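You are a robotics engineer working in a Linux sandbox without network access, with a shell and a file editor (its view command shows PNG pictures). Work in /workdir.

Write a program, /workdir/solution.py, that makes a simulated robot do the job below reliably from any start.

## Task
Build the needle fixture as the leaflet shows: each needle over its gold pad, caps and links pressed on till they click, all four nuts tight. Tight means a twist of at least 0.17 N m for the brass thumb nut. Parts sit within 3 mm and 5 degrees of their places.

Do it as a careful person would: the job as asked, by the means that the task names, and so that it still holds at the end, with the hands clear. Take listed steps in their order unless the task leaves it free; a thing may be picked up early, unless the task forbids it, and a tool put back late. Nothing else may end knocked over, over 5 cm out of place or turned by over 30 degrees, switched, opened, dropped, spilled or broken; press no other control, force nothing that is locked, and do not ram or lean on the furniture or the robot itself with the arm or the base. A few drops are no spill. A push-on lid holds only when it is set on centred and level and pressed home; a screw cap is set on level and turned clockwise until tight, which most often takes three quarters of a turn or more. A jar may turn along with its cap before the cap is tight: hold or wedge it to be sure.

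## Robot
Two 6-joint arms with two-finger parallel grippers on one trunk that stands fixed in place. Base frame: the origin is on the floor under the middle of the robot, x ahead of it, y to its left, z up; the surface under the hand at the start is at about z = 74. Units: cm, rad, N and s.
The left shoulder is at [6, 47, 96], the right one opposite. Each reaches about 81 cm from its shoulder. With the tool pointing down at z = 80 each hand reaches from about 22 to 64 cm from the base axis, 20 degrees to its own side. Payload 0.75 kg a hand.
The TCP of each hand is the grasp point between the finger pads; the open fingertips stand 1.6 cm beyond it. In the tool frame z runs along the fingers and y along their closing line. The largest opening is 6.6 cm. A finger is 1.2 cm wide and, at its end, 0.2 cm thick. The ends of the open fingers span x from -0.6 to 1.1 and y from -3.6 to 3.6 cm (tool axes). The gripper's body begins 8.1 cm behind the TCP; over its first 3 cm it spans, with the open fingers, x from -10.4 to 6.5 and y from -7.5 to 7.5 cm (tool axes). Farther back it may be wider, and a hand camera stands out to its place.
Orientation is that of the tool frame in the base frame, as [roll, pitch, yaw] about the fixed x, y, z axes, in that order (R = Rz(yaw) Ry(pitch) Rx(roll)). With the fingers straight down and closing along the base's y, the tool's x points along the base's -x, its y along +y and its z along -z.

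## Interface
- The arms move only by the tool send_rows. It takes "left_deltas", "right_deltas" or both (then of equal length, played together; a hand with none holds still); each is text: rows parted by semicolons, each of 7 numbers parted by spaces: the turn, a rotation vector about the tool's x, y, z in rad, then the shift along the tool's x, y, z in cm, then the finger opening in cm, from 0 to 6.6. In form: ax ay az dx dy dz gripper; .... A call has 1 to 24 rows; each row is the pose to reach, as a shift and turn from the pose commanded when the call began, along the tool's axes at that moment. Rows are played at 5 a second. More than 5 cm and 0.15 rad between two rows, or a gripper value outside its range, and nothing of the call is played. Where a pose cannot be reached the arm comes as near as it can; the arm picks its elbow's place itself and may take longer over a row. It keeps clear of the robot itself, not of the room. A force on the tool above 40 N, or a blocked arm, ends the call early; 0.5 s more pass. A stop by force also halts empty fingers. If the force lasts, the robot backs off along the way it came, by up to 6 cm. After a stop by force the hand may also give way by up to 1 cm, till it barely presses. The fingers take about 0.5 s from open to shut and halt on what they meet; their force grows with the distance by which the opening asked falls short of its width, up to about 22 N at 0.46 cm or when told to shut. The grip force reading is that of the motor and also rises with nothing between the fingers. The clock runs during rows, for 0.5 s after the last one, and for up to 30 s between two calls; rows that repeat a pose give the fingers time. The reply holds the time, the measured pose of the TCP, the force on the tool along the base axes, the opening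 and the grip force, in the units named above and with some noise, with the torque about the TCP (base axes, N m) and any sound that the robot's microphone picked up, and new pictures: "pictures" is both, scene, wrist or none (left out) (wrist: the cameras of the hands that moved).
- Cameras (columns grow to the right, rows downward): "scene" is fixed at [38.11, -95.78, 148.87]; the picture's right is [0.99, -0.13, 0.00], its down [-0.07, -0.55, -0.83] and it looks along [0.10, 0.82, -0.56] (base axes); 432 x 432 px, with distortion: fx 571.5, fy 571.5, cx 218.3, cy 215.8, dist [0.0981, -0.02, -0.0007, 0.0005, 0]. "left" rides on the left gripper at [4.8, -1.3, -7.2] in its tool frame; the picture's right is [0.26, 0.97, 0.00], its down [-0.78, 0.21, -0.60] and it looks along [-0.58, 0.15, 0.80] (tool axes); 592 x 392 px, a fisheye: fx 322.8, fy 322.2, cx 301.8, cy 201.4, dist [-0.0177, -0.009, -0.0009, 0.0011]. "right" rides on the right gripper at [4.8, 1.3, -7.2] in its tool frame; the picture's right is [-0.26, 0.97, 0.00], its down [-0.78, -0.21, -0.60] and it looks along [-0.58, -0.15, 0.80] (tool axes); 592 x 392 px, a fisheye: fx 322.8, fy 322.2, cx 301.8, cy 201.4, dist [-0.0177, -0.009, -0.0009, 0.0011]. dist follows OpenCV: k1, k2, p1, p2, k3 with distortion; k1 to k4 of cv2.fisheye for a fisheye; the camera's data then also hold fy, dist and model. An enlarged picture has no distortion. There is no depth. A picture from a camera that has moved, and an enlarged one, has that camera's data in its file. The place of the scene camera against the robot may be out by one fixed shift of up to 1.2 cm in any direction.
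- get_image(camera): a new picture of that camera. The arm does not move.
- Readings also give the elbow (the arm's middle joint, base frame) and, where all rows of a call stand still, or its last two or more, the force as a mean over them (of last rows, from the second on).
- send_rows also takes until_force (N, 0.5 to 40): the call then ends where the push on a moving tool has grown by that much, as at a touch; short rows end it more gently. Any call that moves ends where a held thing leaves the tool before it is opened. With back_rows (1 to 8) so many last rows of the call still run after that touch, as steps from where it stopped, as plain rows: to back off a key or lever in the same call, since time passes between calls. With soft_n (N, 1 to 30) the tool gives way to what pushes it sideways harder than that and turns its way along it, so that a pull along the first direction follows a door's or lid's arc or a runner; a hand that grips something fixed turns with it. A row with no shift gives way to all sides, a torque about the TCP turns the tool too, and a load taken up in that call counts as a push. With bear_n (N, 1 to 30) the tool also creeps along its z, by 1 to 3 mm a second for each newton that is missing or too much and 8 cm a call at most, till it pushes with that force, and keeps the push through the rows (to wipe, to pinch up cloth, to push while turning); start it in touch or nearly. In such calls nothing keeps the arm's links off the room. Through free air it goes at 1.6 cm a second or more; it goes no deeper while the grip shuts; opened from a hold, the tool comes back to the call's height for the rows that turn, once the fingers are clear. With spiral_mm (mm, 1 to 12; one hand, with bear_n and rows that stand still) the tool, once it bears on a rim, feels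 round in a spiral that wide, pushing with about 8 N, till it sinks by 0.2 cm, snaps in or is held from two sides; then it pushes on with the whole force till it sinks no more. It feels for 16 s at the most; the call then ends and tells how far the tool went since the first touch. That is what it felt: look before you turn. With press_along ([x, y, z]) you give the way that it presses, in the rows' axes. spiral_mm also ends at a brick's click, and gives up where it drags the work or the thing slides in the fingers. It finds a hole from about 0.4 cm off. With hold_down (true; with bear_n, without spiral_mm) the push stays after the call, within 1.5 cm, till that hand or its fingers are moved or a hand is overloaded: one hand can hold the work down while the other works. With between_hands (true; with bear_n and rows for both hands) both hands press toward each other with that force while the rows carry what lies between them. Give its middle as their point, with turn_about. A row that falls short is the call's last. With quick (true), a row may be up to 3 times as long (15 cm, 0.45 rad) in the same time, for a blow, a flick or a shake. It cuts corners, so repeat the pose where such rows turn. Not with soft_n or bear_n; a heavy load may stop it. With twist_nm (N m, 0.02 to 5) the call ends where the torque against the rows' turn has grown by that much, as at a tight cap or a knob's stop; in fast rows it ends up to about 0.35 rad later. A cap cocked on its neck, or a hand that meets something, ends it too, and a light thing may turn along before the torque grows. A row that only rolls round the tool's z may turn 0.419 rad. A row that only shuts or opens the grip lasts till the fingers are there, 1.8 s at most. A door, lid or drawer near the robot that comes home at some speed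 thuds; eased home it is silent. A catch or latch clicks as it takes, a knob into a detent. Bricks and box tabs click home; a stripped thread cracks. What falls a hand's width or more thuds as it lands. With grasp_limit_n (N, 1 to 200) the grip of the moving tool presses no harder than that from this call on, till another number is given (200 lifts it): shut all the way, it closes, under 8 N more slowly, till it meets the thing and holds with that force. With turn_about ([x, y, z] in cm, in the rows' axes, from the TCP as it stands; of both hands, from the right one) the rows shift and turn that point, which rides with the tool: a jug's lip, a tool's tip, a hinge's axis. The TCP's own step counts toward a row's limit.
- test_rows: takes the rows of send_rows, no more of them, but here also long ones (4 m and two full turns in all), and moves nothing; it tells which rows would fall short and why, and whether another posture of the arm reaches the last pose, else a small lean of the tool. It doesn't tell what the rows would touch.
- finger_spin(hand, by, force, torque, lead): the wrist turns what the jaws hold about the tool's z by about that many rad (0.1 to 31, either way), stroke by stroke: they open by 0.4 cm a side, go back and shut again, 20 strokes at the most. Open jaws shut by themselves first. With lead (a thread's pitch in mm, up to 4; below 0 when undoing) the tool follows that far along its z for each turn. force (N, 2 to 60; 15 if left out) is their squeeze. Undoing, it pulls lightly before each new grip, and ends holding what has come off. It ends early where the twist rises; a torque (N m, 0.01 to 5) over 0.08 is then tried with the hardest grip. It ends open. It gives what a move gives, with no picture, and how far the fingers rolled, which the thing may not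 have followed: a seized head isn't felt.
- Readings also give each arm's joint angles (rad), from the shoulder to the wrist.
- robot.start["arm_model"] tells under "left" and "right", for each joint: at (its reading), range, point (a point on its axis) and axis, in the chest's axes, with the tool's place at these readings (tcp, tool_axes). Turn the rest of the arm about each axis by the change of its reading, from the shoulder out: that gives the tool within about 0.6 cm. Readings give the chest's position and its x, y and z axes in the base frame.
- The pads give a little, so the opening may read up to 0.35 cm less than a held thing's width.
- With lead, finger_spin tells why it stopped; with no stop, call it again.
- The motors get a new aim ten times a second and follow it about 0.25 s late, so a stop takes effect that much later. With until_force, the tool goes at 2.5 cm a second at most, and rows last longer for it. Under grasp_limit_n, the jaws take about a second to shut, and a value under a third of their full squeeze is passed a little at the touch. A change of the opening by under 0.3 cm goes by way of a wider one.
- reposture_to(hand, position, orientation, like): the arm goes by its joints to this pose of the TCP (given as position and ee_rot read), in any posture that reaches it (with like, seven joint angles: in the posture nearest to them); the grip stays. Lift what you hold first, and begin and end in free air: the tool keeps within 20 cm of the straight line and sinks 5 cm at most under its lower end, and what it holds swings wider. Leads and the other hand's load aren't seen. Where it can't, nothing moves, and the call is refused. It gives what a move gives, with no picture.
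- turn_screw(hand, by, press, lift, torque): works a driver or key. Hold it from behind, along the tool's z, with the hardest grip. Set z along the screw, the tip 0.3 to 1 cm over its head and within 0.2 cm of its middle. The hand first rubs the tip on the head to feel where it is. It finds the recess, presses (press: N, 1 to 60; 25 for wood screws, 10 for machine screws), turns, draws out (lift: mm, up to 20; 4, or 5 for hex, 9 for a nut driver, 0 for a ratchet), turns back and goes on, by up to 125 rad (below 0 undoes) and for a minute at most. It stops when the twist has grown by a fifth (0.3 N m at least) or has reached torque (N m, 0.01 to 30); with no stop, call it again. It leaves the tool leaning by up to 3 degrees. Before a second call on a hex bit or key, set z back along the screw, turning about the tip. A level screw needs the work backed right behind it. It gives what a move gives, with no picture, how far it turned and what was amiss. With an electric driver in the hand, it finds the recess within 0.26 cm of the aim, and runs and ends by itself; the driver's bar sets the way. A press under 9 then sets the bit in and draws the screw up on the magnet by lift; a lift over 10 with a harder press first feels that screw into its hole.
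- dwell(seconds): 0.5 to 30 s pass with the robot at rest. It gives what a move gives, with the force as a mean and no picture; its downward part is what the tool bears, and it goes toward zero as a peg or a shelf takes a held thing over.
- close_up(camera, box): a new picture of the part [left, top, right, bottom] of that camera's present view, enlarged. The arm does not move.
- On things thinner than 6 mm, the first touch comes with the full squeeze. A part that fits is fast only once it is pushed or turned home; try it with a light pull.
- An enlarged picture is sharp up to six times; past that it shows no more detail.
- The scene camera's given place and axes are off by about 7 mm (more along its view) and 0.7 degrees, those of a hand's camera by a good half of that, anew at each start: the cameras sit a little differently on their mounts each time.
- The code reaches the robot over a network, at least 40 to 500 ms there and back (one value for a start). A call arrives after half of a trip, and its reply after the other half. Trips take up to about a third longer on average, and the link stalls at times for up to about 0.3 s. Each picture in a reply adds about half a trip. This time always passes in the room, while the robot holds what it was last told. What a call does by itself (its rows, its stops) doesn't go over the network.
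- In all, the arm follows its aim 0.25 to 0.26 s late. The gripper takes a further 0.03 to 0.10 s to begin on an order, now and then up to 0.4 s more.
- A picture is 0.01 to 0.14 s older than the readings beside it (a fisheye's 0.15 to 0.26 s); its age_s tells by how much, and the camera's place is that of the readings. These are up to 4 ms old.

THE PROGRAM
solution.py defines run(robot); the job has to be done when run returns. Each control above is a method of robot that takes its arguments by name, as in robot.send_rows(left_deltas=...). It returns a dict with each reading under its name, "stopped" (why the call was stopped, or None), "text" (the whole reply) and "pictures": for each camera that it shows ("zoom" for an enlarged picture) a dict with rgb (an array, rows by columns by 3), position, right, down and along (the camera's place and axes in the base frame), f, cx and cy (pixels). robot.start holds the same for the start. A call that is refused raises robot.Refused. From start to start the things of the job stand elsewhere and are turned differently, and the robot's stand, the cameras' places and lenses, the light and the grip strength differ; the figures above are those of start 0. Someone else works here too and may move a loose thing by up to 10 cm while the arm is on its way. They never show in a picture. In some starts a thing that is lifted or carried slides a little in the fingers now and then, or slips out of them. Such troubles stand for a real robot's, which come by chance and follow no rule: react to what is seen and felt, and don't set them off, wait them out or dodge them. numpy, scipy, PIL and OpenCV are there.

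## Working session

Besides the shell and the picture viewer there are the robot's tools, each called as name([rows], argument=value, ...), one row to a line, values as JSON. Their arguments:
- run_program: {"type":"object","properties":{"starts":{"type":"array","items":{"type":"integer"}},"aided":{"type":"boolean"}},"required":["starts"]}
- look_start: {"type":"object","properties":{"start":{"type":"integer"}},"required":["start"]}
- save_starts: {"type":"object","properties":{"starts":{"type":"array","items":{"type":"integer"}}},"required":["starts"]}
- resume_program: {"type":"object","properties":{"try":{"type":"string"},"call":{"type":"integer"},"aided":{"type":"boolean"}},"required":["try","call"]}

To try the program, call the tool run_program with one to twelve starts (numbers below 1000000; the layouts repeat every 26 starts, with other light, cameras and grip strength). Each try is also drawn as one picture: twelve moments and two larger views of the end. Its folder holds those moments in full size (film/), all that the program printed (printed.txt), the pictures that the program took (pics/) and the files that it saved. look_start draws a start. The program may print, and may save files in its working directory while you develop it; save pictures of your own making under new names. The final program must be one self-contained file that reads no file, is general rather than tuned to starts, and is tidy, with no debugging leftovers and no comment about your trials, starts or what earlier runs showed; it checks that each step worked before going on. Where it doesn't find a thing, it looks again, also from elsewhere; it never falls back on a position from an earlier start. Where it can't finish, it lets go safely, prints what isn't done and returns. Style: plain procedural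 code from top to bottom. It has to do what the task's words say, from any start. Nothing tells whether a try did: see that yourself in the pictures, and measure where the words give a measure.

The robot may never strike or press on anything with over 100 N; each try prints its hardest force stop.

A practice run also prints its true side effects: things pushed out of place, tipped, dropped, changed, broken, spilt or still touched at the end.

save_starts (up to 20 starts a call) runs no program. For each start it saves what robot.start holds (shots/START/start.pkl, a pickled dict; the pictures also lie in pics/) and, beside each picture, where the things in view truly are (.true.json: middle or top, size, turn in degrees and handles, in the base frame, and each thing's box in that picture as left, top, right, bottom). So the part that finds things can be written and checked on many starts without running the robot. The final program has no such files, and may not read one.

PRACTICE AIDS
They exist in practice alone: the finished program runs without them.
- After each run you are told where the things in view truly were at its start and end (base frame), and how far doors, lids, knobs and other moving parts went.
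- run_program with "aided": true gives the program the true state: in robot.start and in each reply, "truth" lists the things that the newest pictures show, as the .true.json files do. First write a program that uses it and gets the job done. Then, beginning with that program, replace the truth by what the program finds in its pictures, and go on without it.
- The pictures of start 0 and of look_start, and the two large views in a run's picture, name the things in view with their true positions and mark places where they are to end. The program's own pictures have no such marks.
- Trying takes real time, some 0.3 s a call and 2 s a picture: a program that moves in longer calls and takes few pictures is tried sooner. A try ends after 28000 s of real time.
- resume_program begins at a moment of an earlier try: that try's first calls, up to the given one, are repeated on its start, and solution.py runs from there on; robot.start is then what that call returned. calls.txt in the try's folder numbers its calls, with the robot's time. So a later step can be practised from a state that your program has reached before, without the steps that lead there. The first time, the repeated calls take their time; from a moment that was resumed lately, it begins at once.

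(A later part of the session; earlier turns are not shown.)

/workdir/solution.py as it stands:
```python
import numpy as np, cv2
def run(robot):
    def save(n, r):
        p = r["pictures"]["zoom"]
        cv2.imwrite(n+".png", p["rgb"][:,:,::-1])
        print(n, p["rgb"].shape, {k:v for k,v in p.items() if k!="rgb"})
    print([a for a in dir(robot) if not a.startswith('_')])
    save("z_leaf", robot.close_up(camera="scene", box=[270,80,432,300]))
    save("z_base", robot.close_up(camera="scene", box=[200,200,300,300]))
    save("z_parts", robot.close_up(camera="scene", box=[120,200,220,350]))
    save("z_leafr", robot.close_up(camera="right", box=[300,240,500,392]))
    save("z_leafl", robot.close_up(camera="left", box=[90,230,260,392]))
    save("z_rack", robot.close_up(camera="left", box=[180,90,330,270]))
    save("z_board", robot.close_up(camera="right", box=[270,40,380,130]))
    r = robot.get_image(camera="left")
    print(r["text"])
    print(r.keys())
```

View /workdir/pics/m.png

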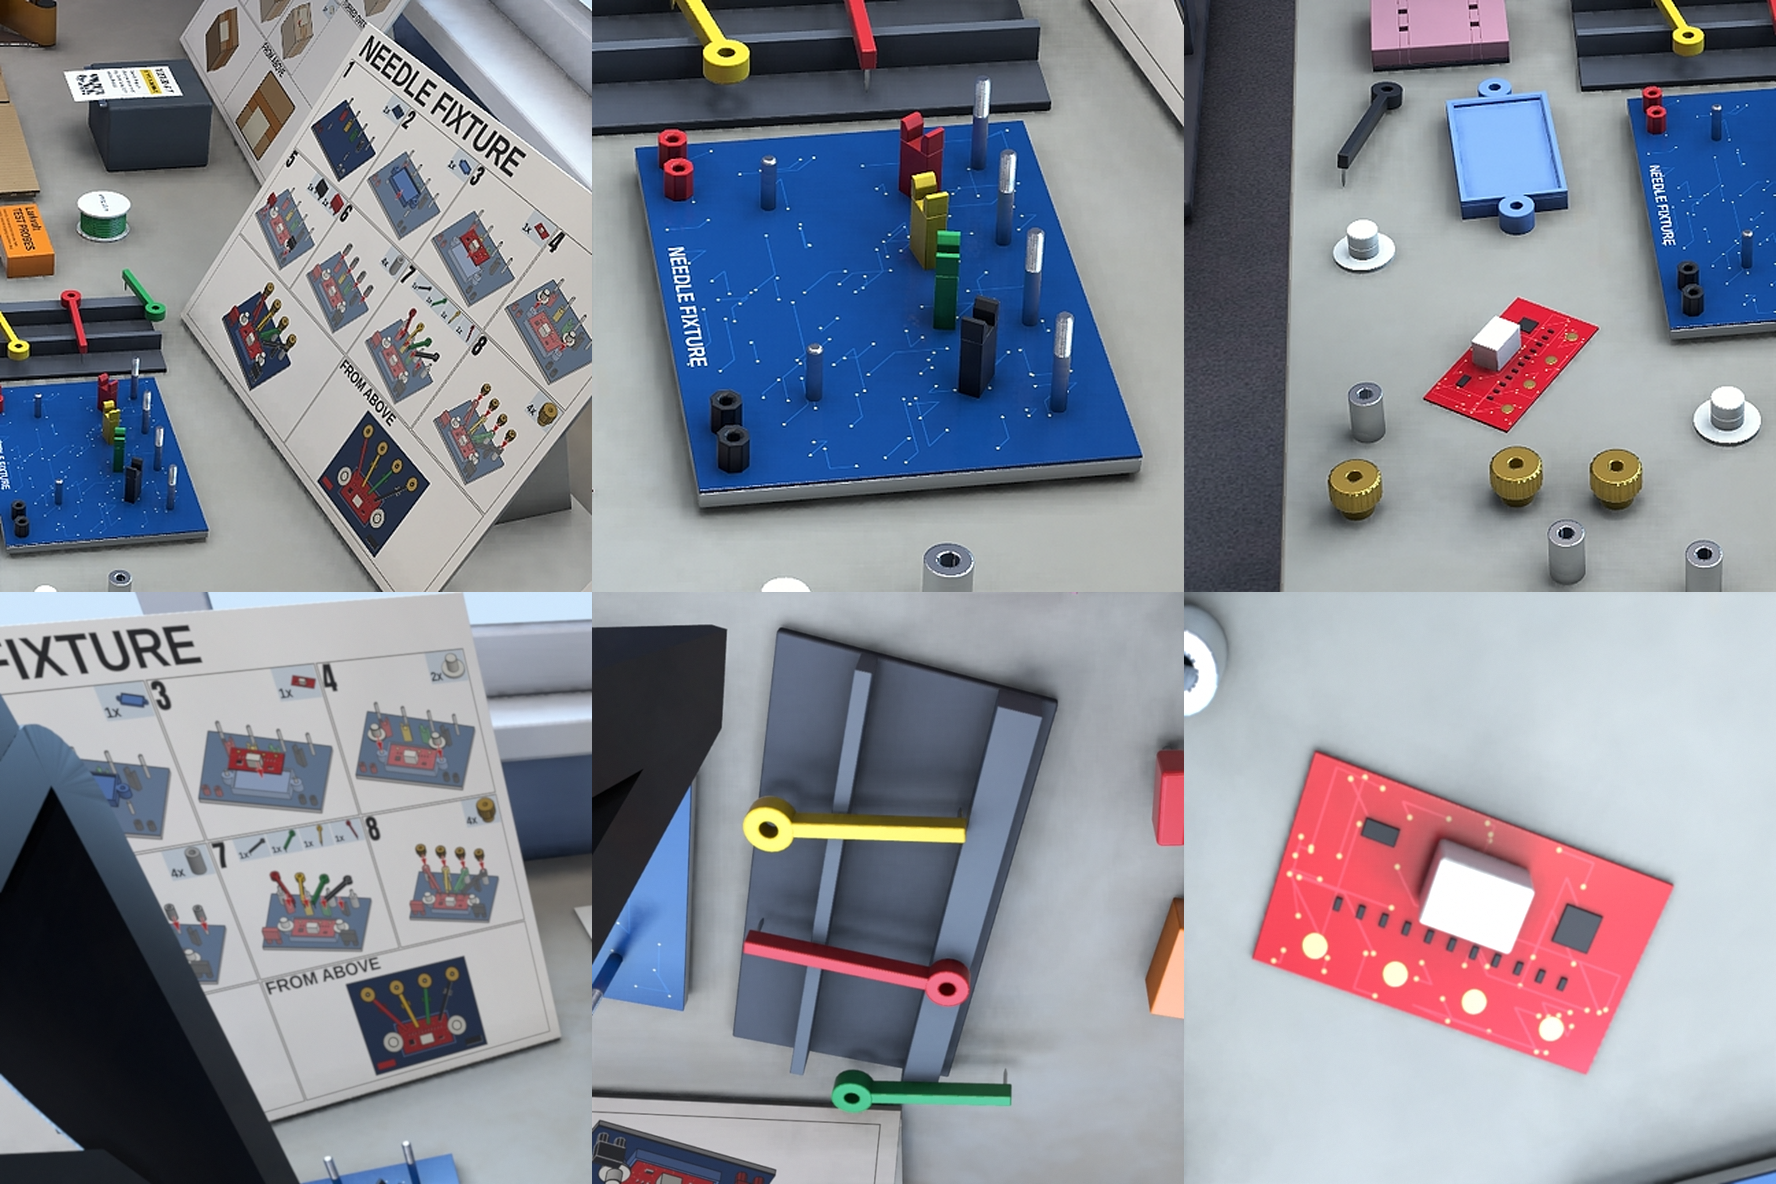

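```bash
mkdir -p /workdir/dev; cd /workdir; cat > dev/lib0.py <<'EOF'
import numpy as np, cv2, pickle
from scipy.spatial.transform import Rotation as Rot
np.set_printoptions(precision=3, suppress=True, linewidth=150)
S = {}
LOG = []
def pose_of(r, h):
    return np.array(r[h+"_position"], float), Rot.from_euler("xyz", r[h+"_ee_rot"]).as_matrix()
def down(yaw=0.0, pitch=0.0, roll=0.0):
    return Rot.from_euler("z", yaw).as_matrix() @ Rot.from_euler("y", -pitch).as_matrix() @ Rot.from_euler("x", roll).as_matrix() @ np.diag([-1.0, 1, -1])
def init(robot):
    S["robot"] = robot; S["r"] = robot.start
    for h in ("left", "right"):
        S[h] = pose_of(robot.start, h); S[h+"g"] = 6.6
def send(h, rows, **k):
    t = ";".join(" ".join("%.4f" % v for v in row) for row in rows)
    k.setdefault("pictures", "none")
    r = S["robot"].send_rows(**{h+"_deltas": t}, **k)
    S["r"] = r
    p, R = S[h]
    S[h] = (p + R @ np.array(rows[-1][3:6]), R @ Rot.from_rotvec(rows[-1][:3]).as_matrix())
    S[h+"g"] = rows[-1][6]
    if r["stopped"]: print("STOP", r["stopped"])
    return r
def move(h, p, R=None, g=None, step=3.0, hold=1, **k):
    p0, R0 = S[h]
    R = R0 if R is None else R
    g = S[h+"g"] if g is None else g
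    d = R0.T @ (np.array(p) - p0); w = Rot.from_matrix(R0.T @ R).as_rotvec()
    n = int(max(1, np.ceil(np.linalg.norm(d)/step), np.ceil(np.linalg.norm(w)/0.12)))
    if n + hold > 24:
        move(h, (p0+np.array(p))/2, R0 @ Rot.from_rotvec(w/2).as_matrix(), g, step, 0)
        return move(h, p, R, g, step, hold, **k)
    rows = [list(w*i/n)+list(d*i/n)+[g] for i in range(1, n+1)]
    rows += [rows[-1]]*hold
    return send(h, rows, **k)
def report(h, tag=""):
    p, R = pose_of(S["r"], h); pc, Rc = S[h]
    print(tag, "t", S["r"]["clock"], "cmd", pc, "err", p-pc, "rot err deg", np.degrees(Rot.from_matrix(R@Rc.T).as_rotvec()), "F", S["r"][h+"_contact_force"], "w", S["r"][h+"_grip_width"], "q", S["r"][h+"_joint angles"])
def snap(name, cam, box=None):
    r = S["robot"].get_image(camera=cam) if box is None else S["robot"].close_up(camera=cam, box=[int(b) for b in box])
    p = r["pictures"][cam if box is None else "zoom"]
    cv2.imwrite(name+".png", p["rgb"][:, :, ::-1])
    LOG.append(dict(name=name, cam=cam, box=box, pic=p, read={k: v for k, v in S["r"].items() if k not in ("pictures", "text", "arm_model")}, cmd={h: S[h] for h in ("left", "right")}, truth=r.get("truth")))
    return p
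def dump():
    pickle.dump(LOG, open("log.pkl", "wb"))
EOF
cat > dev/e1.py <<'EOF'
def run(robot):
    init(robot)
    move("left", [35, 30, 102]); report("left")
    move("right", [48, -3, 98], down(0, 0.35)); report("right")
    print(S["r"]["text"])
    snap("a", "right")
    move("right", [52, -3, 96], down(0, 0.0)); report("right")
    snap("b", "right")
    move("right", [54, -3, 92], down(0, 0.0)); report("right")
    snap("c", "right")
    move("right", [56, -3, 96], down(0, 0.6)); report("right")
    snap("d", "right")
    for i,(x,y) in enumerate([(150,60),(270,60),(150,170),(270,170),(150,280),(270,280)]):
        snap("d%d"%i,"right",[x,y-10,x+130,y+110])
    dump()
EOF
cat dev/lib0.py dev/e1.py > solution.py
```

```text
(no output)
```

run_program(starts=[0], aided=true)

```text
start 0: the program ran to its end; ended at 10 s after 15 calls; force stops 0; side effects: none; picture: runs/003_start0/film.png
truly, at the start (base frame, cm): fixture base middle [55.5, -1.5, 76.5], turned -90.0 degrees; board nest middle [40.9, 4.7, 74.6], turned -87.0 degrees; red test board middle [40.1, -11.9, 74.8], turned -126.0 degrees; steel pillar middle [41.7, -26.0, 75.2], turned -49.0 degrees; red needle arm middle [57.5, 15.7, 75.9], turned -1.0 degrees; steel pillar middle [33.0, -15.9, 75.2], turned 176.0 degrees; yellow needle arm middle [51.3, 14.7, 75.9], turned -168.0 degrees; steel pillar middle [47.5, -27.9, 75.2], turned -116.0 degrees; green needle arm middle [64.0, 19.3, 75.9], turned -169.0 degrees; steel pillar middle [55.3, -17.3, 75.2], turned 155.0 degrees; black needle arm middle [33.3, 7.7, 74.5], turned -18.0 degrees; white retaining cap middle [33.0, -2.4, 74.8], turned -99.0 degrees; white retaining cap middle [50.0, -17.4, 74.8],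 turned -72.0 degrees; brass thumb nut middle [59.6, -24.0, 75.0], turned -5.0 degrees; brass thumb nut middle [39.8, -21.0, 75.0], turned -9.0 degrees; brass thumb nut middle [32.5, -20.9, 75.0], turned 22.0 degrees
truly, at the end (base frame, cm): fixture base middle [55.5, -1.5, 76.5], turned -90.0 degrees; board nest middle [40.9, 4.7, 74.6], turned -87.0 degrees; red test board middle [40.1, -11.9, 74.8], turned -126.0 degrees; steel pillar middle [41.7, -26.0, 75.2], turned -49.0 degrees; red needle arm middle [57.5, 15.7, 75.9], turned -1.0 degrees; steel pillar middle [33.0, -15.9, 75.2], turned 176.0 degrees; yellow needle arm middle [51.3, 14.7, 75.9], turned -168.0 degrees; steel pillar middle [47.5, -27.9, 75.2], turned -116.0 degrees; green needle arm middle [64.0, 19.3, 75.9], turned -169.0 degrees; steel pillar middle [55.3, -17.3, 75.2], turned 155.0 degrees; black needle arm middle [33.3, 7.7, 74.5], turned -18.0 degrees; white retaining cap middle [33.0, -2.4, 74.8], turned -99.0 degrees; white retaining cap middle [50.0, -17.4, 74.8], turned -72.0 degrees; brass thumb nut middle [59.6, -24.0, 75.0], turned -5.0 degrees; brass thumb nut middle [39.8, -21.0, 75.0], turned -9.0 degrees; brass thumb nut middle [32.5, -20.9, 75.0], turned 22.0 degrees
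 t 1.9 cmd [ 35.  30. 102.] err [ 0.14 -0.03 -0.22] rot err deg [0.173 0.458 0.112] F [8.5, -4.7, 0.9] w 6.61 q [0.529, -0.047, 0.0, 1.768, 0.0, 1.443, 0.525]
 t 4.1 cmd [48. -3. 98.] err [-0.04  0.3   0.19] rot err deg [-0.086  0.229  0.117] F [-7.1, -9.4, -2.5] w 6.62 q [0.899, 0.935, 0.0, 0.367, -0.269, 1.62, 0.855]
clock: 4.1
left_position: [35.13, 29.99, 101.78]
left_ee_rot: [3.129, -0.02, 3.14]
left_contact_force: [7.0, -4.4, 1.7]
left_moment: [0.07, 0.19, 0.0]
left_grip_width: 6.61
left_finger_force: 0.1
left_joint angles: [0.529, -0.049, 0.0, 1.77, 0.0, 1.443, 0.525]
left_elbow: [10.11, 44.67, 126.43]
right_position: [47.96, -2.7, 98.19]
right_ee_rot: [-3.14, 0.346, -3.139]
right_contact_force: [-7.1, -9.4, -2.5]
right_moment: [0.06, -0.01, 0.05]
right_grip_width: 6.62
right_finger_force: 0.0
right_joint angles: [0.899, 0.935, 0.0, 0.367, -0.269, 1.62, 0.855]
right_elbow: [23.02, -25.43, 108.57]
right joints allow a turn about the tool's z of: [2.094, -3.84]
chest position: [-0.01, 0.0, 95.98]
chest axes: [[1.0, 0.0, 0.0], [0.0, 1.0, 0.0], [0.0, 0.0, 1.0]]
 t 5.1 cmd [52. -3. 96.] err [-3.88  0.35  2.16] rot err deg [  0.106 -19.309   0.106] F [-5.4, -5.9, -2.0] w 6.62 q [0.895, 0.986, 0.0, 0.265, -0.26, 1.67, 0.838]
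 t 6.2 cmd [54. -3. 92.] err [-5.33  0.2   5.6 ] rot err deg [  0.198 -19.309   0.001] F [-2.2, -3.8, 1.3] w 6.62 q [0.887, 1.018, 0.0, 0.222, -0.258, 1.679, 0.829]
 t 8.3 cmd [56. -3. 96.] err [-6.65 -0.09  4.26] rot err deg [ -0.801 -18.226  -0.009] F [8.7, 13.9, -0.4] w 6.62 q [1.014, 0.623, 0.0, 1.1, -0.901, 1.051, 1.33]
```

```bash
cd /workdir; python3 - <<'EOF'
import json,glob,pickle,numpy as np
for i in range(20):
    s={}
    for f in glob.glob(f'shots/{i}/pics/*.true.json'):
        for t in json.load(open(f))['things']:
            s[(t['name'],tuple(t['centre']))]=t
    st=pickle.load(open(f'shots/{i}/start.pkl','rb'))
    b=[t for k,t in s.items() if k[0]=='fixture base'][0]
    print(i,b['centre'],b['yaw'],b['foot_top_z'],len(s),st['chest position'],st['arm_model']['left']['point'][1],st['left_position'],st['right_position'], sorted(set(k[0] for k in s if 'link' in k[0])))
EOF
cd runs/003_start0;  python3 - <<'EOF'
import cv2, numpy as np
a=[cv2.imread(n+'.png') for n in 'abcd']
cv2.imwrite('/workdir/pics/m.png',np.vstack([np.hstack(a[:2]),np.hstack(a[2:])]))
EOF
```

```text
0 [55.5, -1.5, 76.5] -90.0 [74.0, 79.1] 16 [-0.01, 0.0, 95.98] [6.0, 47.0, 0.0] [37.52, 18.19, 100.4] [33.03, -12.31, 103.02] []
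1 [55.5, 8.5, 76.5] -90.0 [74.0, 79.1] 16 [0.01, -0.01, 95.99] [6.0, 47.0, 0.0] [37.69, 31.91, 97.87] [34.61, -6.52, 99.35] []
2 [60.5, -6.5, 76.5] -90.0 [74.0, 79.1] 16 [0.0, -0.0, 96.01] [6.0, 47.0, 0.0] [34.03, 9.37, 100.36] [42.97, -33.91, 106.3] []
3 [55.5, -6.5, 76.5] -90.0 [74.0, 79.1] 16 [-0.01, -0.01, 96.0] [6.0, 47.0, 0.0] [26.98, 10.37, 106.5] [35.94, -21.05, 99.31] []
4 [55.5, -1.5, 76.5] -90.0 [74.0, 79.1] 16 [0.0, -0.01, 95.99] [6.0, 47.0, 0.0] [33.13, 12.23, 104.06] [27.28, -9.4, 105.6] []
5 [55.5, -1.5, 76.5] -90.0 [74.0, 79.1] 16 [-0.0, -0.01, 96.01] [6.0, 47.0, 0.0] [31.91, 15.16, 102.62] [36.48, -20.19, 105.0] []
6 [55.5, 8.5, 76.5] -90.0 [74.0, 79.1] 16 [0.01, 0.0, 95.99] [6.0, 47.0, 0.0] [36.63, 19.96, 101.06] [34.2, -7.94, 98.03] []
7 [55.5, -1.5, 76.5] -90.0 [74.0, 79.1] 16 [-0.0, -0.0, 95.99] [6.0, 47.0, 0.0] [33.48, 11.12, 98.2] [36.14, -20.7, 100.01] []
8 [55.5, -1.5, 76.5] -90.0 [74.0, 79.1] 16 [0.01, -0.0, 95.99] [6.0, 47.0, 0.0] [31.45, 16.13, 103.9] [31.54, -15.81, 105.3] []
9 [55.5, 8.5, 76.5] -90.0 [74.0, 79.1] 16 [0.01, 0.01, 96.0] [6.0, 47.0, 0.0] [44.15, 35.81, 103.2] [28.47, -4.33, 106.07] []
10 [55.5, -1.5, 76.5] -90.0 [74.0, 79.1] 16 [-0.0, -0.01, 96.0] [6.0, 47.0, 0.0] [31.73, 15.65, 106.96] [38.85, -14.92, 97.27] []
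11 [55.5, 3.5, 76.5] -90.0 [74.0, 79.1] 16 [-0.01, 0.0, 95.99] [6.0, 47.0, 0.0] [36.87, 19.57, 102.3] [27.84, -7.36, 105.11] []
12 [55.5, -11.5, 76.5] -90.0 [74.0, 79.1] 16 [-0.0, 0.0, 96.02] [6.0, 47.0, 0.0] [27.11, 9.87, 105.86] [35.9, -21.35, 101.42] []
13 [55.5, 8.5, 76.5] -90.0 [74.0, 79.1] 16 [-0.0, 0.02, 95.99] [6.0, 47.0, 0.0] [30.46, 18.01, 107.26] [34.76, -5.96, 103.2] []
14 [55.5, -1.5, 76.5] -90.0 [74.0, 79.1] 16 [0.0, 0.01, 96.0] [6.0, 47.0, 0.0] [35.09, 22.65, 100.66] [34.24, -8.46, 103.2] []
15 [55.5, -1.5, 76.5] -90.0 [74.0, 79.1] 16 [-0.0, -0.01, 96.0] [6.0, 47.0, 0.0] [31.95, 15.02, 104.79] [38.3, -16.36, 97.81] []
16 [55.5, -1.5, 76.5] -90.0 [74.0, 79.1] 16 [-0.0, 0.0, 95.99] [6.0, 47.0, 0.0] [32.4, 14.14, 105.94] [31.11, -16.72, 108.33] []
17 [50.5, -16.5, 76.5] -90.0 [74.0, 79.1] 16 [-0.0, 0.01, 95.99] [6.0, 47.0, 0.0] [33.89, 9.89, 101.18] [43.84, -27.8, 97.66] []
18 [55.5, -1.5, 76.5] -90.0 [74.0, 79.1] 16 [0.01, -0.0, 96.01] [6.0, 47.0, 0.0] [28.3, 5.46, 106.23] [39.57, -23.14, 103.01] []
19 [55.5, -1.5, 76.5] -90.0 [74.0, 79.1] 16 [-0.01, 0.0, 95.99] [6.0, 47.0, 0.0] [37.81, 17.58, 100.49] [26.74, -10.81, 107.64] []
```

View /workdir/pics/m.png

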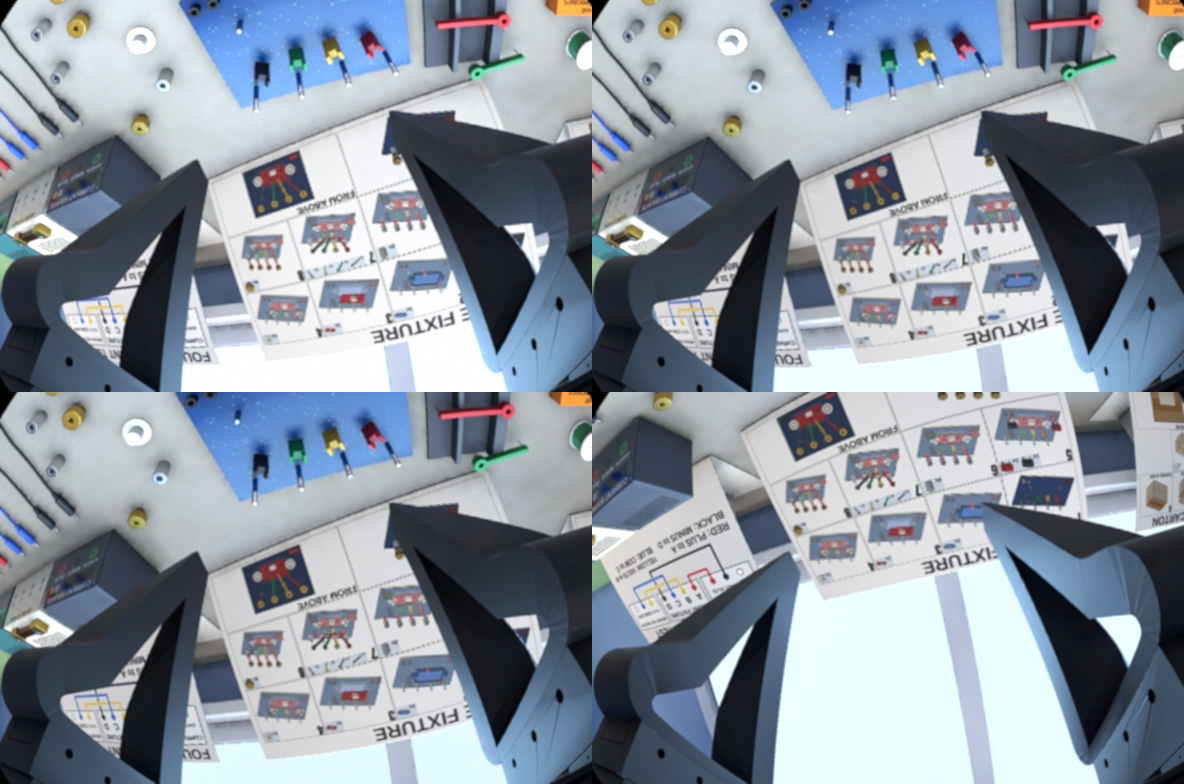

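```bash
cd /workdir; cat > dev/e2.py <<'EOF'
def run(robot):
    init(robot)
    move("left", [35, 30, 102]); report("left")
    move("right", [48, -3, 98], down(0, 0.35)); report("right")
    for i,(x,y) in enumerate([(240,145),(230,215),(295,200),(365,175),(245,275),(310,255),(385,240)]):
        snap("d%d"%i,"right",[x-5,y-5,x+80,y+80])
    move("right", [48, -3, 98], down(0, 0.9)); report("right")
    snap("a","right")
    for i,(x,y) in enumerate([(410,10),(400,65)]):
        snap("e%d"%i,"right",[x-5,y-5,x+85,y+85])
    move("right", [46, -5, 98], down(0, 0.35)); report("right")
    for p in ([50,-5,80],[55,-5,80],[50,-10,80],[45,0,80],[45,-5,80],[60,-10,80]):
      for pitch in (0,0.2,0.4):
        p0,R0=S["right"]; R=down(0,pitch)
        row=list(Rot.from_matrix(R0.T@R).as_rotvec())+list(R0.T@(np.array(p)-p0))+[6.6]
        r=robot.test_rows(right_deltas=" ".join("%.3f"%v for v in row))
        print(p,pitch,r["text"])
    print(r)
    dump()
EOF
cat dev/lib0.py dev/e2.py > solution.py
```

```text
(no output)
```

run_program(starts=[0])

```text
start 0: the program ran to its end; ended at 12 s after 32 calls; force stops 0; side effects: none; picture: runs/004_start0/film.png
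truly, at the start (base frame, cm): fixture base middle [55.5, -1.5, 76.5], turned -90.0 degrees; board nest middle [40.9, 4.7, 74.6], turned -87.0 degrees; red test board middle [40.1, -11.9, 74.8], turned -126.0 degrees; steel pillar middle [41.7, -26.0, 75.2], turned -49.0 degrees; red needle arm middle [57.5, 15.7, 75.9], turned -1.0 degrees; steel pillar middle [33.0, -15.9, 75.2], turned 176.0 degrees; yellow needle arm middle [51.3, 14.7, 75.9], turned -168.0 degrees; steel pillar middle [47.5, -27.9, 75.2], turned -116.0 degrees; green needle arm middle [64.0, 19.3, 75.9], turned -169.0 degrees; steel pillar middle [55.3, -17.3, 75.2], turned 155.0 degrees; black needle arm middle [33.3, 7.7, 74.5], turned -18.0 degrees; white retaining cap middle [33.0, -2.4, 74.8], turned -99.0 degrees; white retaining cap middle [50.0, -17.4, 74.8], turned -72.0 degrees; brass thumb nut middle [59.6, -24.0, 75.0], turned -5.0 degrees; brass thumb nut middle [39.8, -21.0, 75.0], turned -9.0 degrees; brass thumb nut middle [32.5, -20.9, 75.0], turned 22.0 degrees
truly, at the end (base frame, cm): fixture base middle [55.5, -1.5, 76.5], turned -90.0 degrees; board nest middle [40.9, 4.7, 74.6], turned -87.0 degrees; red test board middle [40.1, -11.9, 74.8], turned -126.0 degrees; steel pillar middle [41.7, -26.0, 75.2], turned -49.0 degrees; red needle arm middle [57.5, 15.7, 75.9], turned -1.0 degrees; steel pillar middle [33.0, -15.9, 75.2], turned 176.0 degrees; yellow needle arm middle [51.3, 14.7, 75.9], turned -168.0 degrees; steel pillar middle [47.5, -27.9, 75.2], turned -116.0 degrees; green needle arm middle [64.0, 19.3, 75.9], turned -169.0 degrees; steel pillar middle [55.3, -17.3, 75.2], turned 155.0 degrees; black needle arm middle [33.3, 7.7, 74.5], turned -18.0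 degrees; white retaining cap middle [33.0, -2.4, 74.8], turned -99.0 degrees; white retaining cap middle [50.0, -17.4, 74.8], turned -72.0 degrees; brass thumb nut middle [59.6, -24.0, 75.0], turned -5.0 degrees; brass thumb nut middle [39.8, -21.0, 75.0], turned -9.0 degrees; brass thumb nut middle [32.5, -20.9, 75.0], turned 22.0 degrees
901, 0.956, 0.0, 0.323, -0.267, 1.641, 0.848]
 t 7.6 cmd [48. -3. 98.] err [ 0.03  0.15 -1.25] rot err deg [-0.817  0.855 -0.344] F [8.3, 14.1, -0.3] w 6.62 q [1.031, 0.637, 0.0, 1.175, -0.908, 1.016, 1.407]
 t 10.1 cmd [46. -5. 98.] err [-0.15 -0.07  0.15] rot err deg [ 0.193 -0.057  0.162] F [-9.9, -11.8, -3.7] w 6.62 q [0.904, 0.672, 0.0, 0.86, -0.276, 1.391, 0.922]
[50, -5, 80] 0 right hand would fall short: row 1 (row 1: joint 2 at its end (1 is at the shoulder); short by 1.2 cm and 0.017 rad; no clear posture reaches the last pose from here; it does with the tool turned by [0.192, -0.192, 0.0] rad about the base axes)
[50, -5, 80] 0.2 every row is in reach
[50, -5, 80] 0.4 every row is in reach
[55, -5, 80] 0 right hand would fall short: row 1 (row 1: joint 2 at its end (1 is at the shoulder); short by 9.1 cm and 0.157 rad; no clear posture reaches the last pose from here; it does with the tool turned by [0.367, -0.367, 0.0] rad about the base axes)
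[55, -5, 80] 0.2 right hand would fall short: row 1 (row 1: joint 2 at its end (1 is at the shoulder); short by 2.9 cm and 0.017 rad; no clear posture reaches the last pose from here; it does with the tool turned by [0.506, 0.0, 0.105] rad about the base axes)
[55, -5, 80] 0.4 every row is in reach
[50, -10, 80] 0 every row is in reach
[50, -10, 80] 0.2 every row is in reach
[50, -10, 80] 0.4 every row is in reach
[45, 0, 80] 0 right hand would fall short: row 1 (row 1: joint 2 at its end (1 is at the shoulder); short by 2.2 cm and 0.035 rad; no clear posture reaches the last pose from here; it does with the tool turned by [0.192, -0.192, 0.0] rad about the base axes)
[45, 0, 80] 0.2 every row is in reach
[45, 0, 80] 0.4 every row is in reach
[45, -5, 80] 0 every row is in reach
[45, -5, 80] 0.2 every row is in reach
[45, -5, 80] 0.4 every row is in reach
[60, -10, 80] 0 right hand would fall short: row 1 (row 1: joint 2 at its end (1 is at the shoulder); short by 11.0 cm and 0.157 rad; no clear posture reaches the last pose from here; it does with the tool turned by [0.367, -0.367, 0.0] rad about the base axes)
[60, -10, 80] 0.2 right hand would fall short: row 1 (row 1: joint 2 at its end (1 is at the shoulder); short by 4.5 cm and 0.035 rad; no clear posture reaches the last pose from here; it does with the tool turned by [0.367, -0.367, 0.07] rad about the base axes)
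[60, -10, 80] 0.4 every row is in reach
{'stopped': None, 'text': 'every row is in reach', 'every row is in reach': '', 'pictures': {}}
```

```bash
cd /workdir/runs/004_start0;  python3 - <<'EOF'
import cv2, numpy as np
a=[cv2.resize(cv2.imread(n+'.png')[::-1,::-1],(500,500),interpolation=cv2.INTER_AREA) for n in ['d6','d5','d4','e0','d3','d2','d1','d0','e1']]
cv2.imwrite('/workdir/pics/m.png',np.vstack([np.hstack(a[:3]),np.hstack(a[3:6]),np.hstack(a[6:])]))
EOF
```

```text
(no output)
```

View /workdir/pics/m.png

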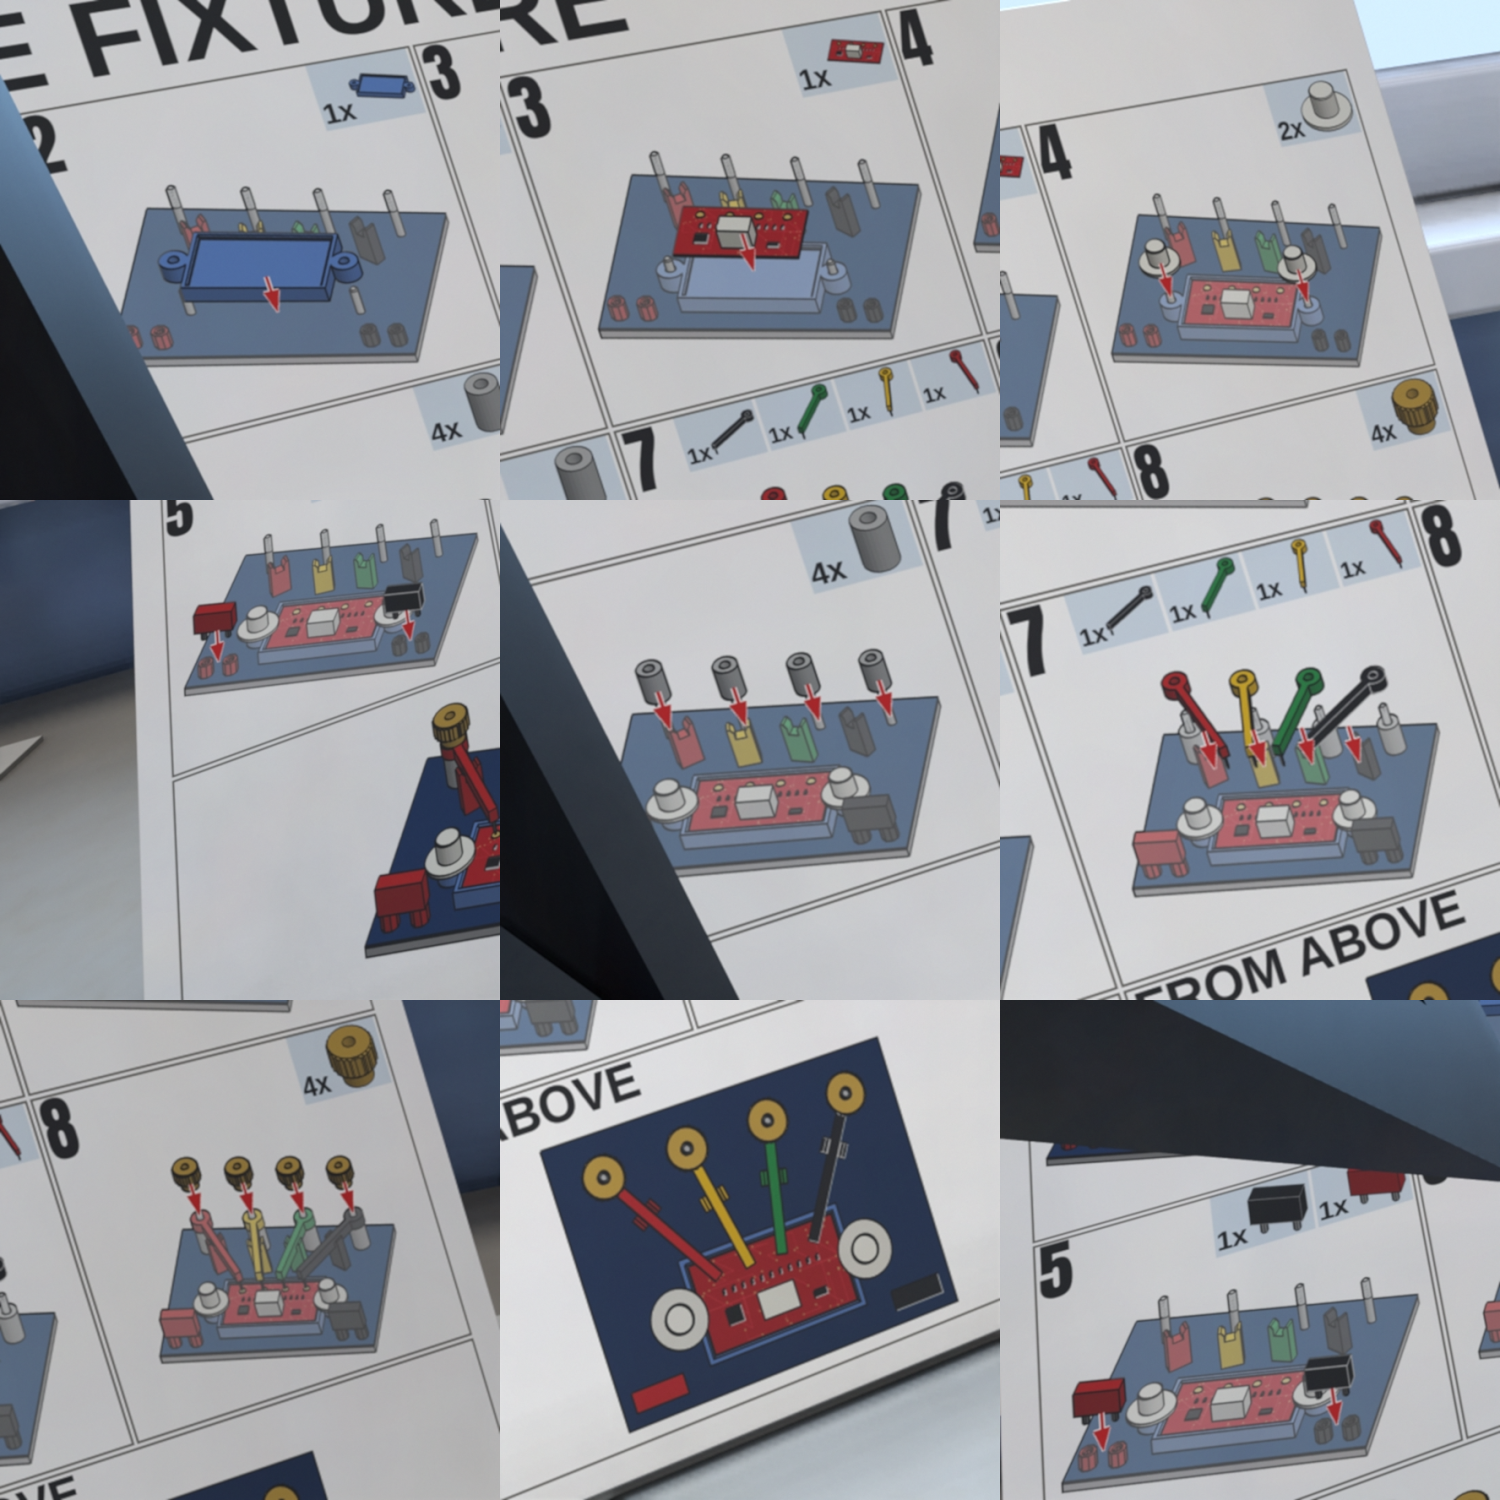

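```bash
cd /workdir; cat > dev/e3.py <<'EOF'
def run(robot):
    init(robot)
    move("left", [35, 30, 102]); report("left")
    move("right", [47, -8, 92], down(0, 0.0)); report("right")
    snap("a","right")
    move("right", [49.5, -13, 82], down(0, 0.0), g=0); report("right")
    snap("b","right")
    move("right", [49.5, -13, 77.5], step=1); report("right")
    snap("c","right")
    for y in (-12,-11,-10,-9,-8,-7):
        move("right", [49.5, y, 77.5], step=0.5); report("right")
    snap("d","right")
    move("right", [49.5, -12, 77.5], step=1); report("right")
    move("right", [49.5, -12, 85], step=1); report("right")
    dump()
EOF
cat dev/lib0.py dev/e3.py > solution.py
```

```text
(no output)
```

run_program(starts=[0], aided=true)

```text
start 0: the program ran to its end; ended at 20 s after 16 calls; force stops 0; side effects: none; picture: runs/005_start0/film.png
truly, at the start (base frame, cm): fixture base middle [55.5, -1.5, 76.5], turned -90.0 degrees; board nest middle [40.9, 4.7, 74.6], turned -87.0 degrees; red test board middle [40.1, -11.9, 74.8], turned -126.0 degrees; steel pillar middle [41.7, -26.0, 75.2], turned -49.0 degrees; red needle arm middle [57.5, 15.7, 75.9], turned -1.0 degrees; steel pillar middle [33.0, -15.9, 75.2], turned 176.0 degrees; yellow needle arm middle [51.3, 14.7, 75.9], turned -168.0 degrees; steel pillar middle [47.5, -27.9, 75.2], turned -116.0 degrees; green needle arm middle [64.0, 19.3, 75.9], turned -169.0 degrees; steel pillar middle [55.3, -17.3, 75.2], turned 155.0 degrees; black needle arm middle [33.3, 7.7, 74.5], turned -18.0 degrees; white retaining cap middle [33.0, -2.4, 74.8], turned -99.0 degrees; white retaining cap middle [50.0, -17.4, 74.8], turned -72.0 degrees; brass thumb nut middle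 [59.6, -24.0, 75.0], turned -5.0 degrees; brass thumb nut middle [39.8, -21.0, 75.0], turned -9.0 degrees; brass thumb nut middle [32.5, -20.9, 75.0], turned 22.0 degrees
truly, at the end (base frame, cm): fixture base middle [56.7, 0.1, 76.5], turned -90.0 degrees; board nest middle [40.9, 4.7, 74.6], turned -87.0 degrees; red test board middle [40.1, -11.9, 74.8], turned -126.0 degrees; steel pillar middle [41.7, -26.0, 75.2], turned -49.0 degrees; red needle arm middle [57.5, 15.7, 75.9], turned -1.0 degrees; steel pillar middle [33.0, -15.9, 75.2], turned 176.0 degrees; yellow needle arm middle [51.3, 14.7, 75.9], turned -168.0 degrees; steel pillar middle [47.5, -27.9, 75.2], turned -116.0 degrees; green needle arm middle [64.0, 19.3, 75.9], turned -169.0 degrees; steel pillar middle [55.3, -17.3, 75.2], turned 155.0 degrees; black needle arm middle [33.3, 7.7, 74.5], turned -18.0 degrees; white retaining cap middle [33.0, -2.4, 74.8], turned -99.0 degrees; white retaining cap middle [50.0, -17.4, 74.8], turned -72.0 degrees; brass thumb nut middle [59.6, -24.0, 75.0], turned -5.0 degrees; brass thumb nut middle [39.8, -21.0, 75.0], turned -9.0 degrees; brass thumb nut middle [32.5, -20.9, 75.0], turned 22.0 degrees
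 t 1.8 cmd [ 35.  30. 102.] err [ 0.15 -0.03 -0.22] rot err deg [0.058 0.344 0.114] F [8.6, -4.7, 0.8] w 6.61 q [0.529, -0.047, 0.0, 1.768, 0.0, 1.443, 0.525]
 t 4.1 cmd [47. -8. 92.] err [-0.03  0.21  0.23] rot err deg [ 0.091  0.172 -0.091] F [-13.6, -13.3, -3.5] w 6.62 q [0.763, 0.871, 0.0, 0.653, 0.003, 1.621, 0.763]
 t 5.9 cmd [ 49.5 -13.   82. ] err [0.01 0.38 0.16] rot err deg [ 0.206 -0.    -0.206] F [3.8, 3.4, -0.4] w 0.0 q [0.667, 0.867, 0.0, 1.0, 0.005, 1.272, 0.668]
 t 8.0 cmd [ 49.5 -13.   77.5] err [0.07 0.49 0.68] rot err deg [ 0.55  -0.515  0.036] F [1.5, 1.0, 2.7] w 0.0 q [0.668, 0.922, 0.0, 1.033, 0.005, 1.175, 0.665]
 t 9.4 cmd [ 49.5 -12.   77.5] err [-0.14  0.03  0.09] rot err deg [0.32  0.    0.091] F [-11.8, -9.7, 1.8] w 0.0 q [0.677, 0.948, 0.0, 1.004, 0.005, 1.189, 0.674]
 t 10.7 cmd [ 49.5 -11.   77.5] err [-0.05 -0.22  0.2 ] rot err deg [-0.034  0.229  0.023] F [-14.0, -11.5, 3.0] w 0.0 q [0.688, 0.974, 0.0, 0.948, 0.003, 1.223, 0.686]
 t 11.9 cmd [ 49.5 -10.   77.5] err [ 0.2  -1.03  0.23] rot err deg [-1.122  1.204 -0.079] F [-20.9, -20.6, 9.9] w 0.0 q [0.689, 1.012, 0.0, 0.867, 0.0, 1.29, 0.691]
 t 13.1 cmd [49.5 -9.  77.5] err [ 0.65 -1.6   0.31] rot err deg [-1.116  1.209 -0.595] F [-21.6, -22.2, 10.6] w 0.0 q [0.689, 1.045, 0.0, 0.801, -0.002, 1.325, 0.7]
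 t 14.4 cmd [49.5 -8.  77.5] err [ 1.08 -2.09  0.35] rot err deg [-1.169  1.043 -1.169] F [-21.1, -24.0, 11.7] w 0.0 q [0.693, 1.08, 0.0, 0.728, -0.005, 1.361, 0.714]
 t 15.6 cmd [49.5 -7.  77.5] err [ 1.47 -2.48  0.37] rot err deg [-1.396  0.936 -1.57 ] F [-21.2, -25.2, 10.9] w 0.0 q [0.698, 1.129, 0.0, 0.632, -0.009, 1.41, 0.726]
 t 17.7 cmd [ 49.5 -12.   77.5] err [-0.33 -0.02 -1.22] rot err deg [-0.778  1.261 -0.083] F [13.5, 11.8, -5.5] w 0.0 q [0.679, 0.986, 0.0, 0.972, 0.005, 1.21, 0.679]
 t 20.1 cmd [ 49.5 -12.   85. ] err [-0.46 -0.16 -1.72] rot err deg [-1.065  1.776 -0.017] F [1.2, 0.3, -5.0] w 0.0 q [0.679, 0.885, 0.0, 0.927, 0.005, 1.367, 0.677]
```

```bash
cd /workdir/runs/005_start0;  python3 - <<'EOF'
import cv2, numpy as np
a=[cv2.imread(n+'.png') for n in 'abcd']
cv2.imwrite('/workdir/pics/m.png',np.vstack([np.hstack(a[:2]),np.hstack(a[2:])]))
import pickle
L=pickle.load(open('log.pkl','rb'))
print(L[1]['truth'])
EOF
cat pics/002_right.json; ls pics
```

```text
[{'name': 'fixture base', 'centre': [55.5, -1.5, 76.5], 'size': [20.0, 15.0, 5.1], 'yaw': -90.0, 'tilt': 0, 'foot_top_z': [74.0, 79.1]}, {'name': 'board nest', 'centre': [40.9, 4.7, 74.6], 'size': [13.1, 5.7, 1.2], 'yaw': -87.0, 'tilt': 0, 'foot_top_z': [74.0, 75.2]}, {'name': 'red test board', 'centre': [40.1, -11.9, 74.8], 'size': [8.6, 4.8, 1.7], 'yaw': -126.0, 'tilt': 0, 'foot_top_z': [74.0, 75.7]}, {'name': 'steel pillar', 'centre': [41.7, -26.0, 75.2], 'size': [1.6, 1.6, 2.4], 'yaw': -49.0, 'tilt': 0, 'foot_top_z': [74.0, 76.4]}, {'name': 'red needle arm', 'centre': [57.5, 15.7, 75.9], 'size': [1.8, 9.0, 2.1], 'yaw': -1.0, 'tilt': 0, 'foot_top_z': [74.9, 77.0]}, {'name': 'steel pillar', 'centre': [33.0, -15.9, 75.2], 'size': [1.6, 1.6, 2.4], 'yaw': 176.0, 'tilt': 0, 'foot_top_z': [74.0, 76.4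]}, {'name': 'yellow needle arm', 'centre': [51.3, 14.7, 75.9], 'size': [1.8, 7.9, 2.1], 'yaw': -168.0, 'tilt': 0, 'foot_top_z': [74.9, 77.0]}, {'name': 'steel pillar', 'centre': [47.5, -27.9, 75.2], 'size': [1.6, 1.6, 2.4], 'yaw': -116.0, 'tilt': 0, 'foot_top_z': [74.0, 76.4]}, {'name': 'green needle arm', 'centre': [64.0, 19.3, 75.9], 'size': [1.8, 7.9, 2.1], 'yaw': -169.0, 'tilt': 0, 'foot_top_z': [74.9, 77.0]}, {'name': 'steel pillar', 'centre': [55.3, -17.3, 75.2], 'size': [1.6, 1.6, 2.4], 'yaw': 155.0, 'tilt': 0, 'foot_top_z': [74.0, 76.4]}, {'name': 'black needle arm', 'centre': [33.3, 7.7, 74.5], 'size': [1.8, 9.0, 2.1], 'yaw': -18.0, 'tilt': 9, 'foot_top_z': [72.7, 76.2]}, {'name': 'white retaining cap', 'centre': [33.0, -2.4, 74.8], 'size': [3.2, 3.2, 1.7], 'yaw': -99.0, 'tilt': 0, 'foot_top_z': [74.0, 75.7]}, {'name': 'white retaining cap', 'centre': [50.0, -17.4, 74.8], 'size': [3.2, 3.2, 1.7], 'yaw': -72.0, 'tilt': 0, 'foot_top_z': [74.0, 75.7]}, {'name': 'brass thumb nut', 'centre': [59.6, -24.0, 75.0], 'size': [2.4, 2.4, 2.0], 'yaw': -5.0, 'tilt': 0, 'foot_top_z': [74.0, 76.0]}, {'name': 'brass thumb nut', 'centre': [39.8, -21.0, 75.0], 'size': [2.4, 2.4, 2.0], 'yaw': -9.0, 'tilt': 0, 'foot_top_z': [74.0, 76.0]}, {'name': 'brass thumb nut', 'centre': [32.5, -20.9, 75.0], 'size': [2.4, 2.4, 2.0], 'yaw': 22.0, 'tilt': 0, 'foot_top_z': [74.0, 76.0]}]
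000_left.json
000_left.png
000_right.json
000_right.png
000_scene.json
000_scene.png
003_right.json
003_right.png
006_right.json
006_right.png
008_right.json
008_right.png
016_right.json
016_right.png
cat: pics/002_right.json: No such file or directory
```

View /workdir/pics/m.png

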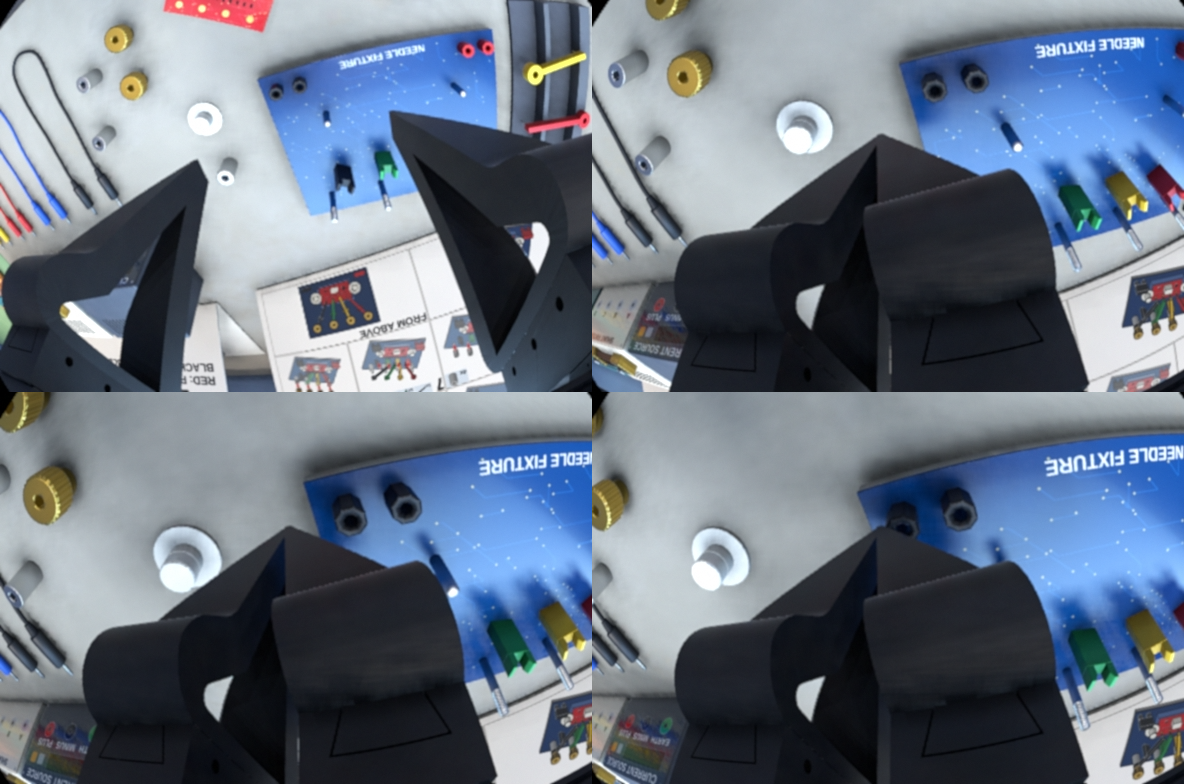

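```bash
cd /workdir; cat >> dev/lib0.py <<'EOF'
def cam_of(pic):
    return np.array(pic["position"], float), np.array([pic["right"], pic["down"], pic["along"]], float).T
def fish(h, P):
    st = S["robot"].start; pic = st["pictures"][h]
    p0, R0 = pose_of(st, h); c, C = cam_of(pic)
    p, R = pose_of(S["r"], h)
    C2 = R @ R0.T @ C; c2 = p + R @ R0.T @ (c - p0)
    X = (np.atleast_2d(P) - c2) @ C2
    r = np.hypot(X[:, 0], X[:, 1]); th = np.arctan2(r, X[:, 2]); k = pic["dist"]
    d = th * (1 + k[0]*th**2 + k[1]*th**4 + k[2]*th**6 + k[3]*th**8) / r
    return np.c_[pic["cx"] + pic["f"]*X[:, 0]*d, pic["cy"] + pic["fy"]*X[:, 1]*d]
def zoom_at(name, h, P, half):
    u, v = fish(h, P)[0]
    u = np.clip(u, half, 592-half); v = np.clip(v, half, 392-half)
    return snap(name, h, [u-half, v-half, u+half, v+half])
EOF
cat > dev/e4.py <<'EOF'
import time
def run(robot):
    init(robot)
    t0=time.time()
    move("left", [35, 30, 102]); report("left")
    B=np.array([50.5,-16.5,74.6])
    poses=[([52,-16.5,92],0,-0.3),([50,-16.5,88],0,0.0),([50,-20,90],1.2,0.0),([48,-14,90],-1.2,0.0),([55,-17,90],0,-0.1),([47,-17,85],0,0.3)]
    for i,(p,yaw,pitch) in enumerate(poses):
        move("right", p, down(yaw,pitch),hold=4); report("right")
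        print("time",time.time()-t0)
        snap("f%d"%i,"right")
        zoom_at("w%d"%i,"right",B,150)
        for j,(dx,dy) in enumerate([(-3.5,-6),(-3.5,6),(4,-5),(4,5)]):
            zoom_at("z%d_%d"%(i,j),"right",B+[dx,dy,1.5],75)
        print("time",time.time()-t0)
    dump()
EOF
cat dev/lib0.py dev/e4.py > solution.py
```

```text
(no output)
```

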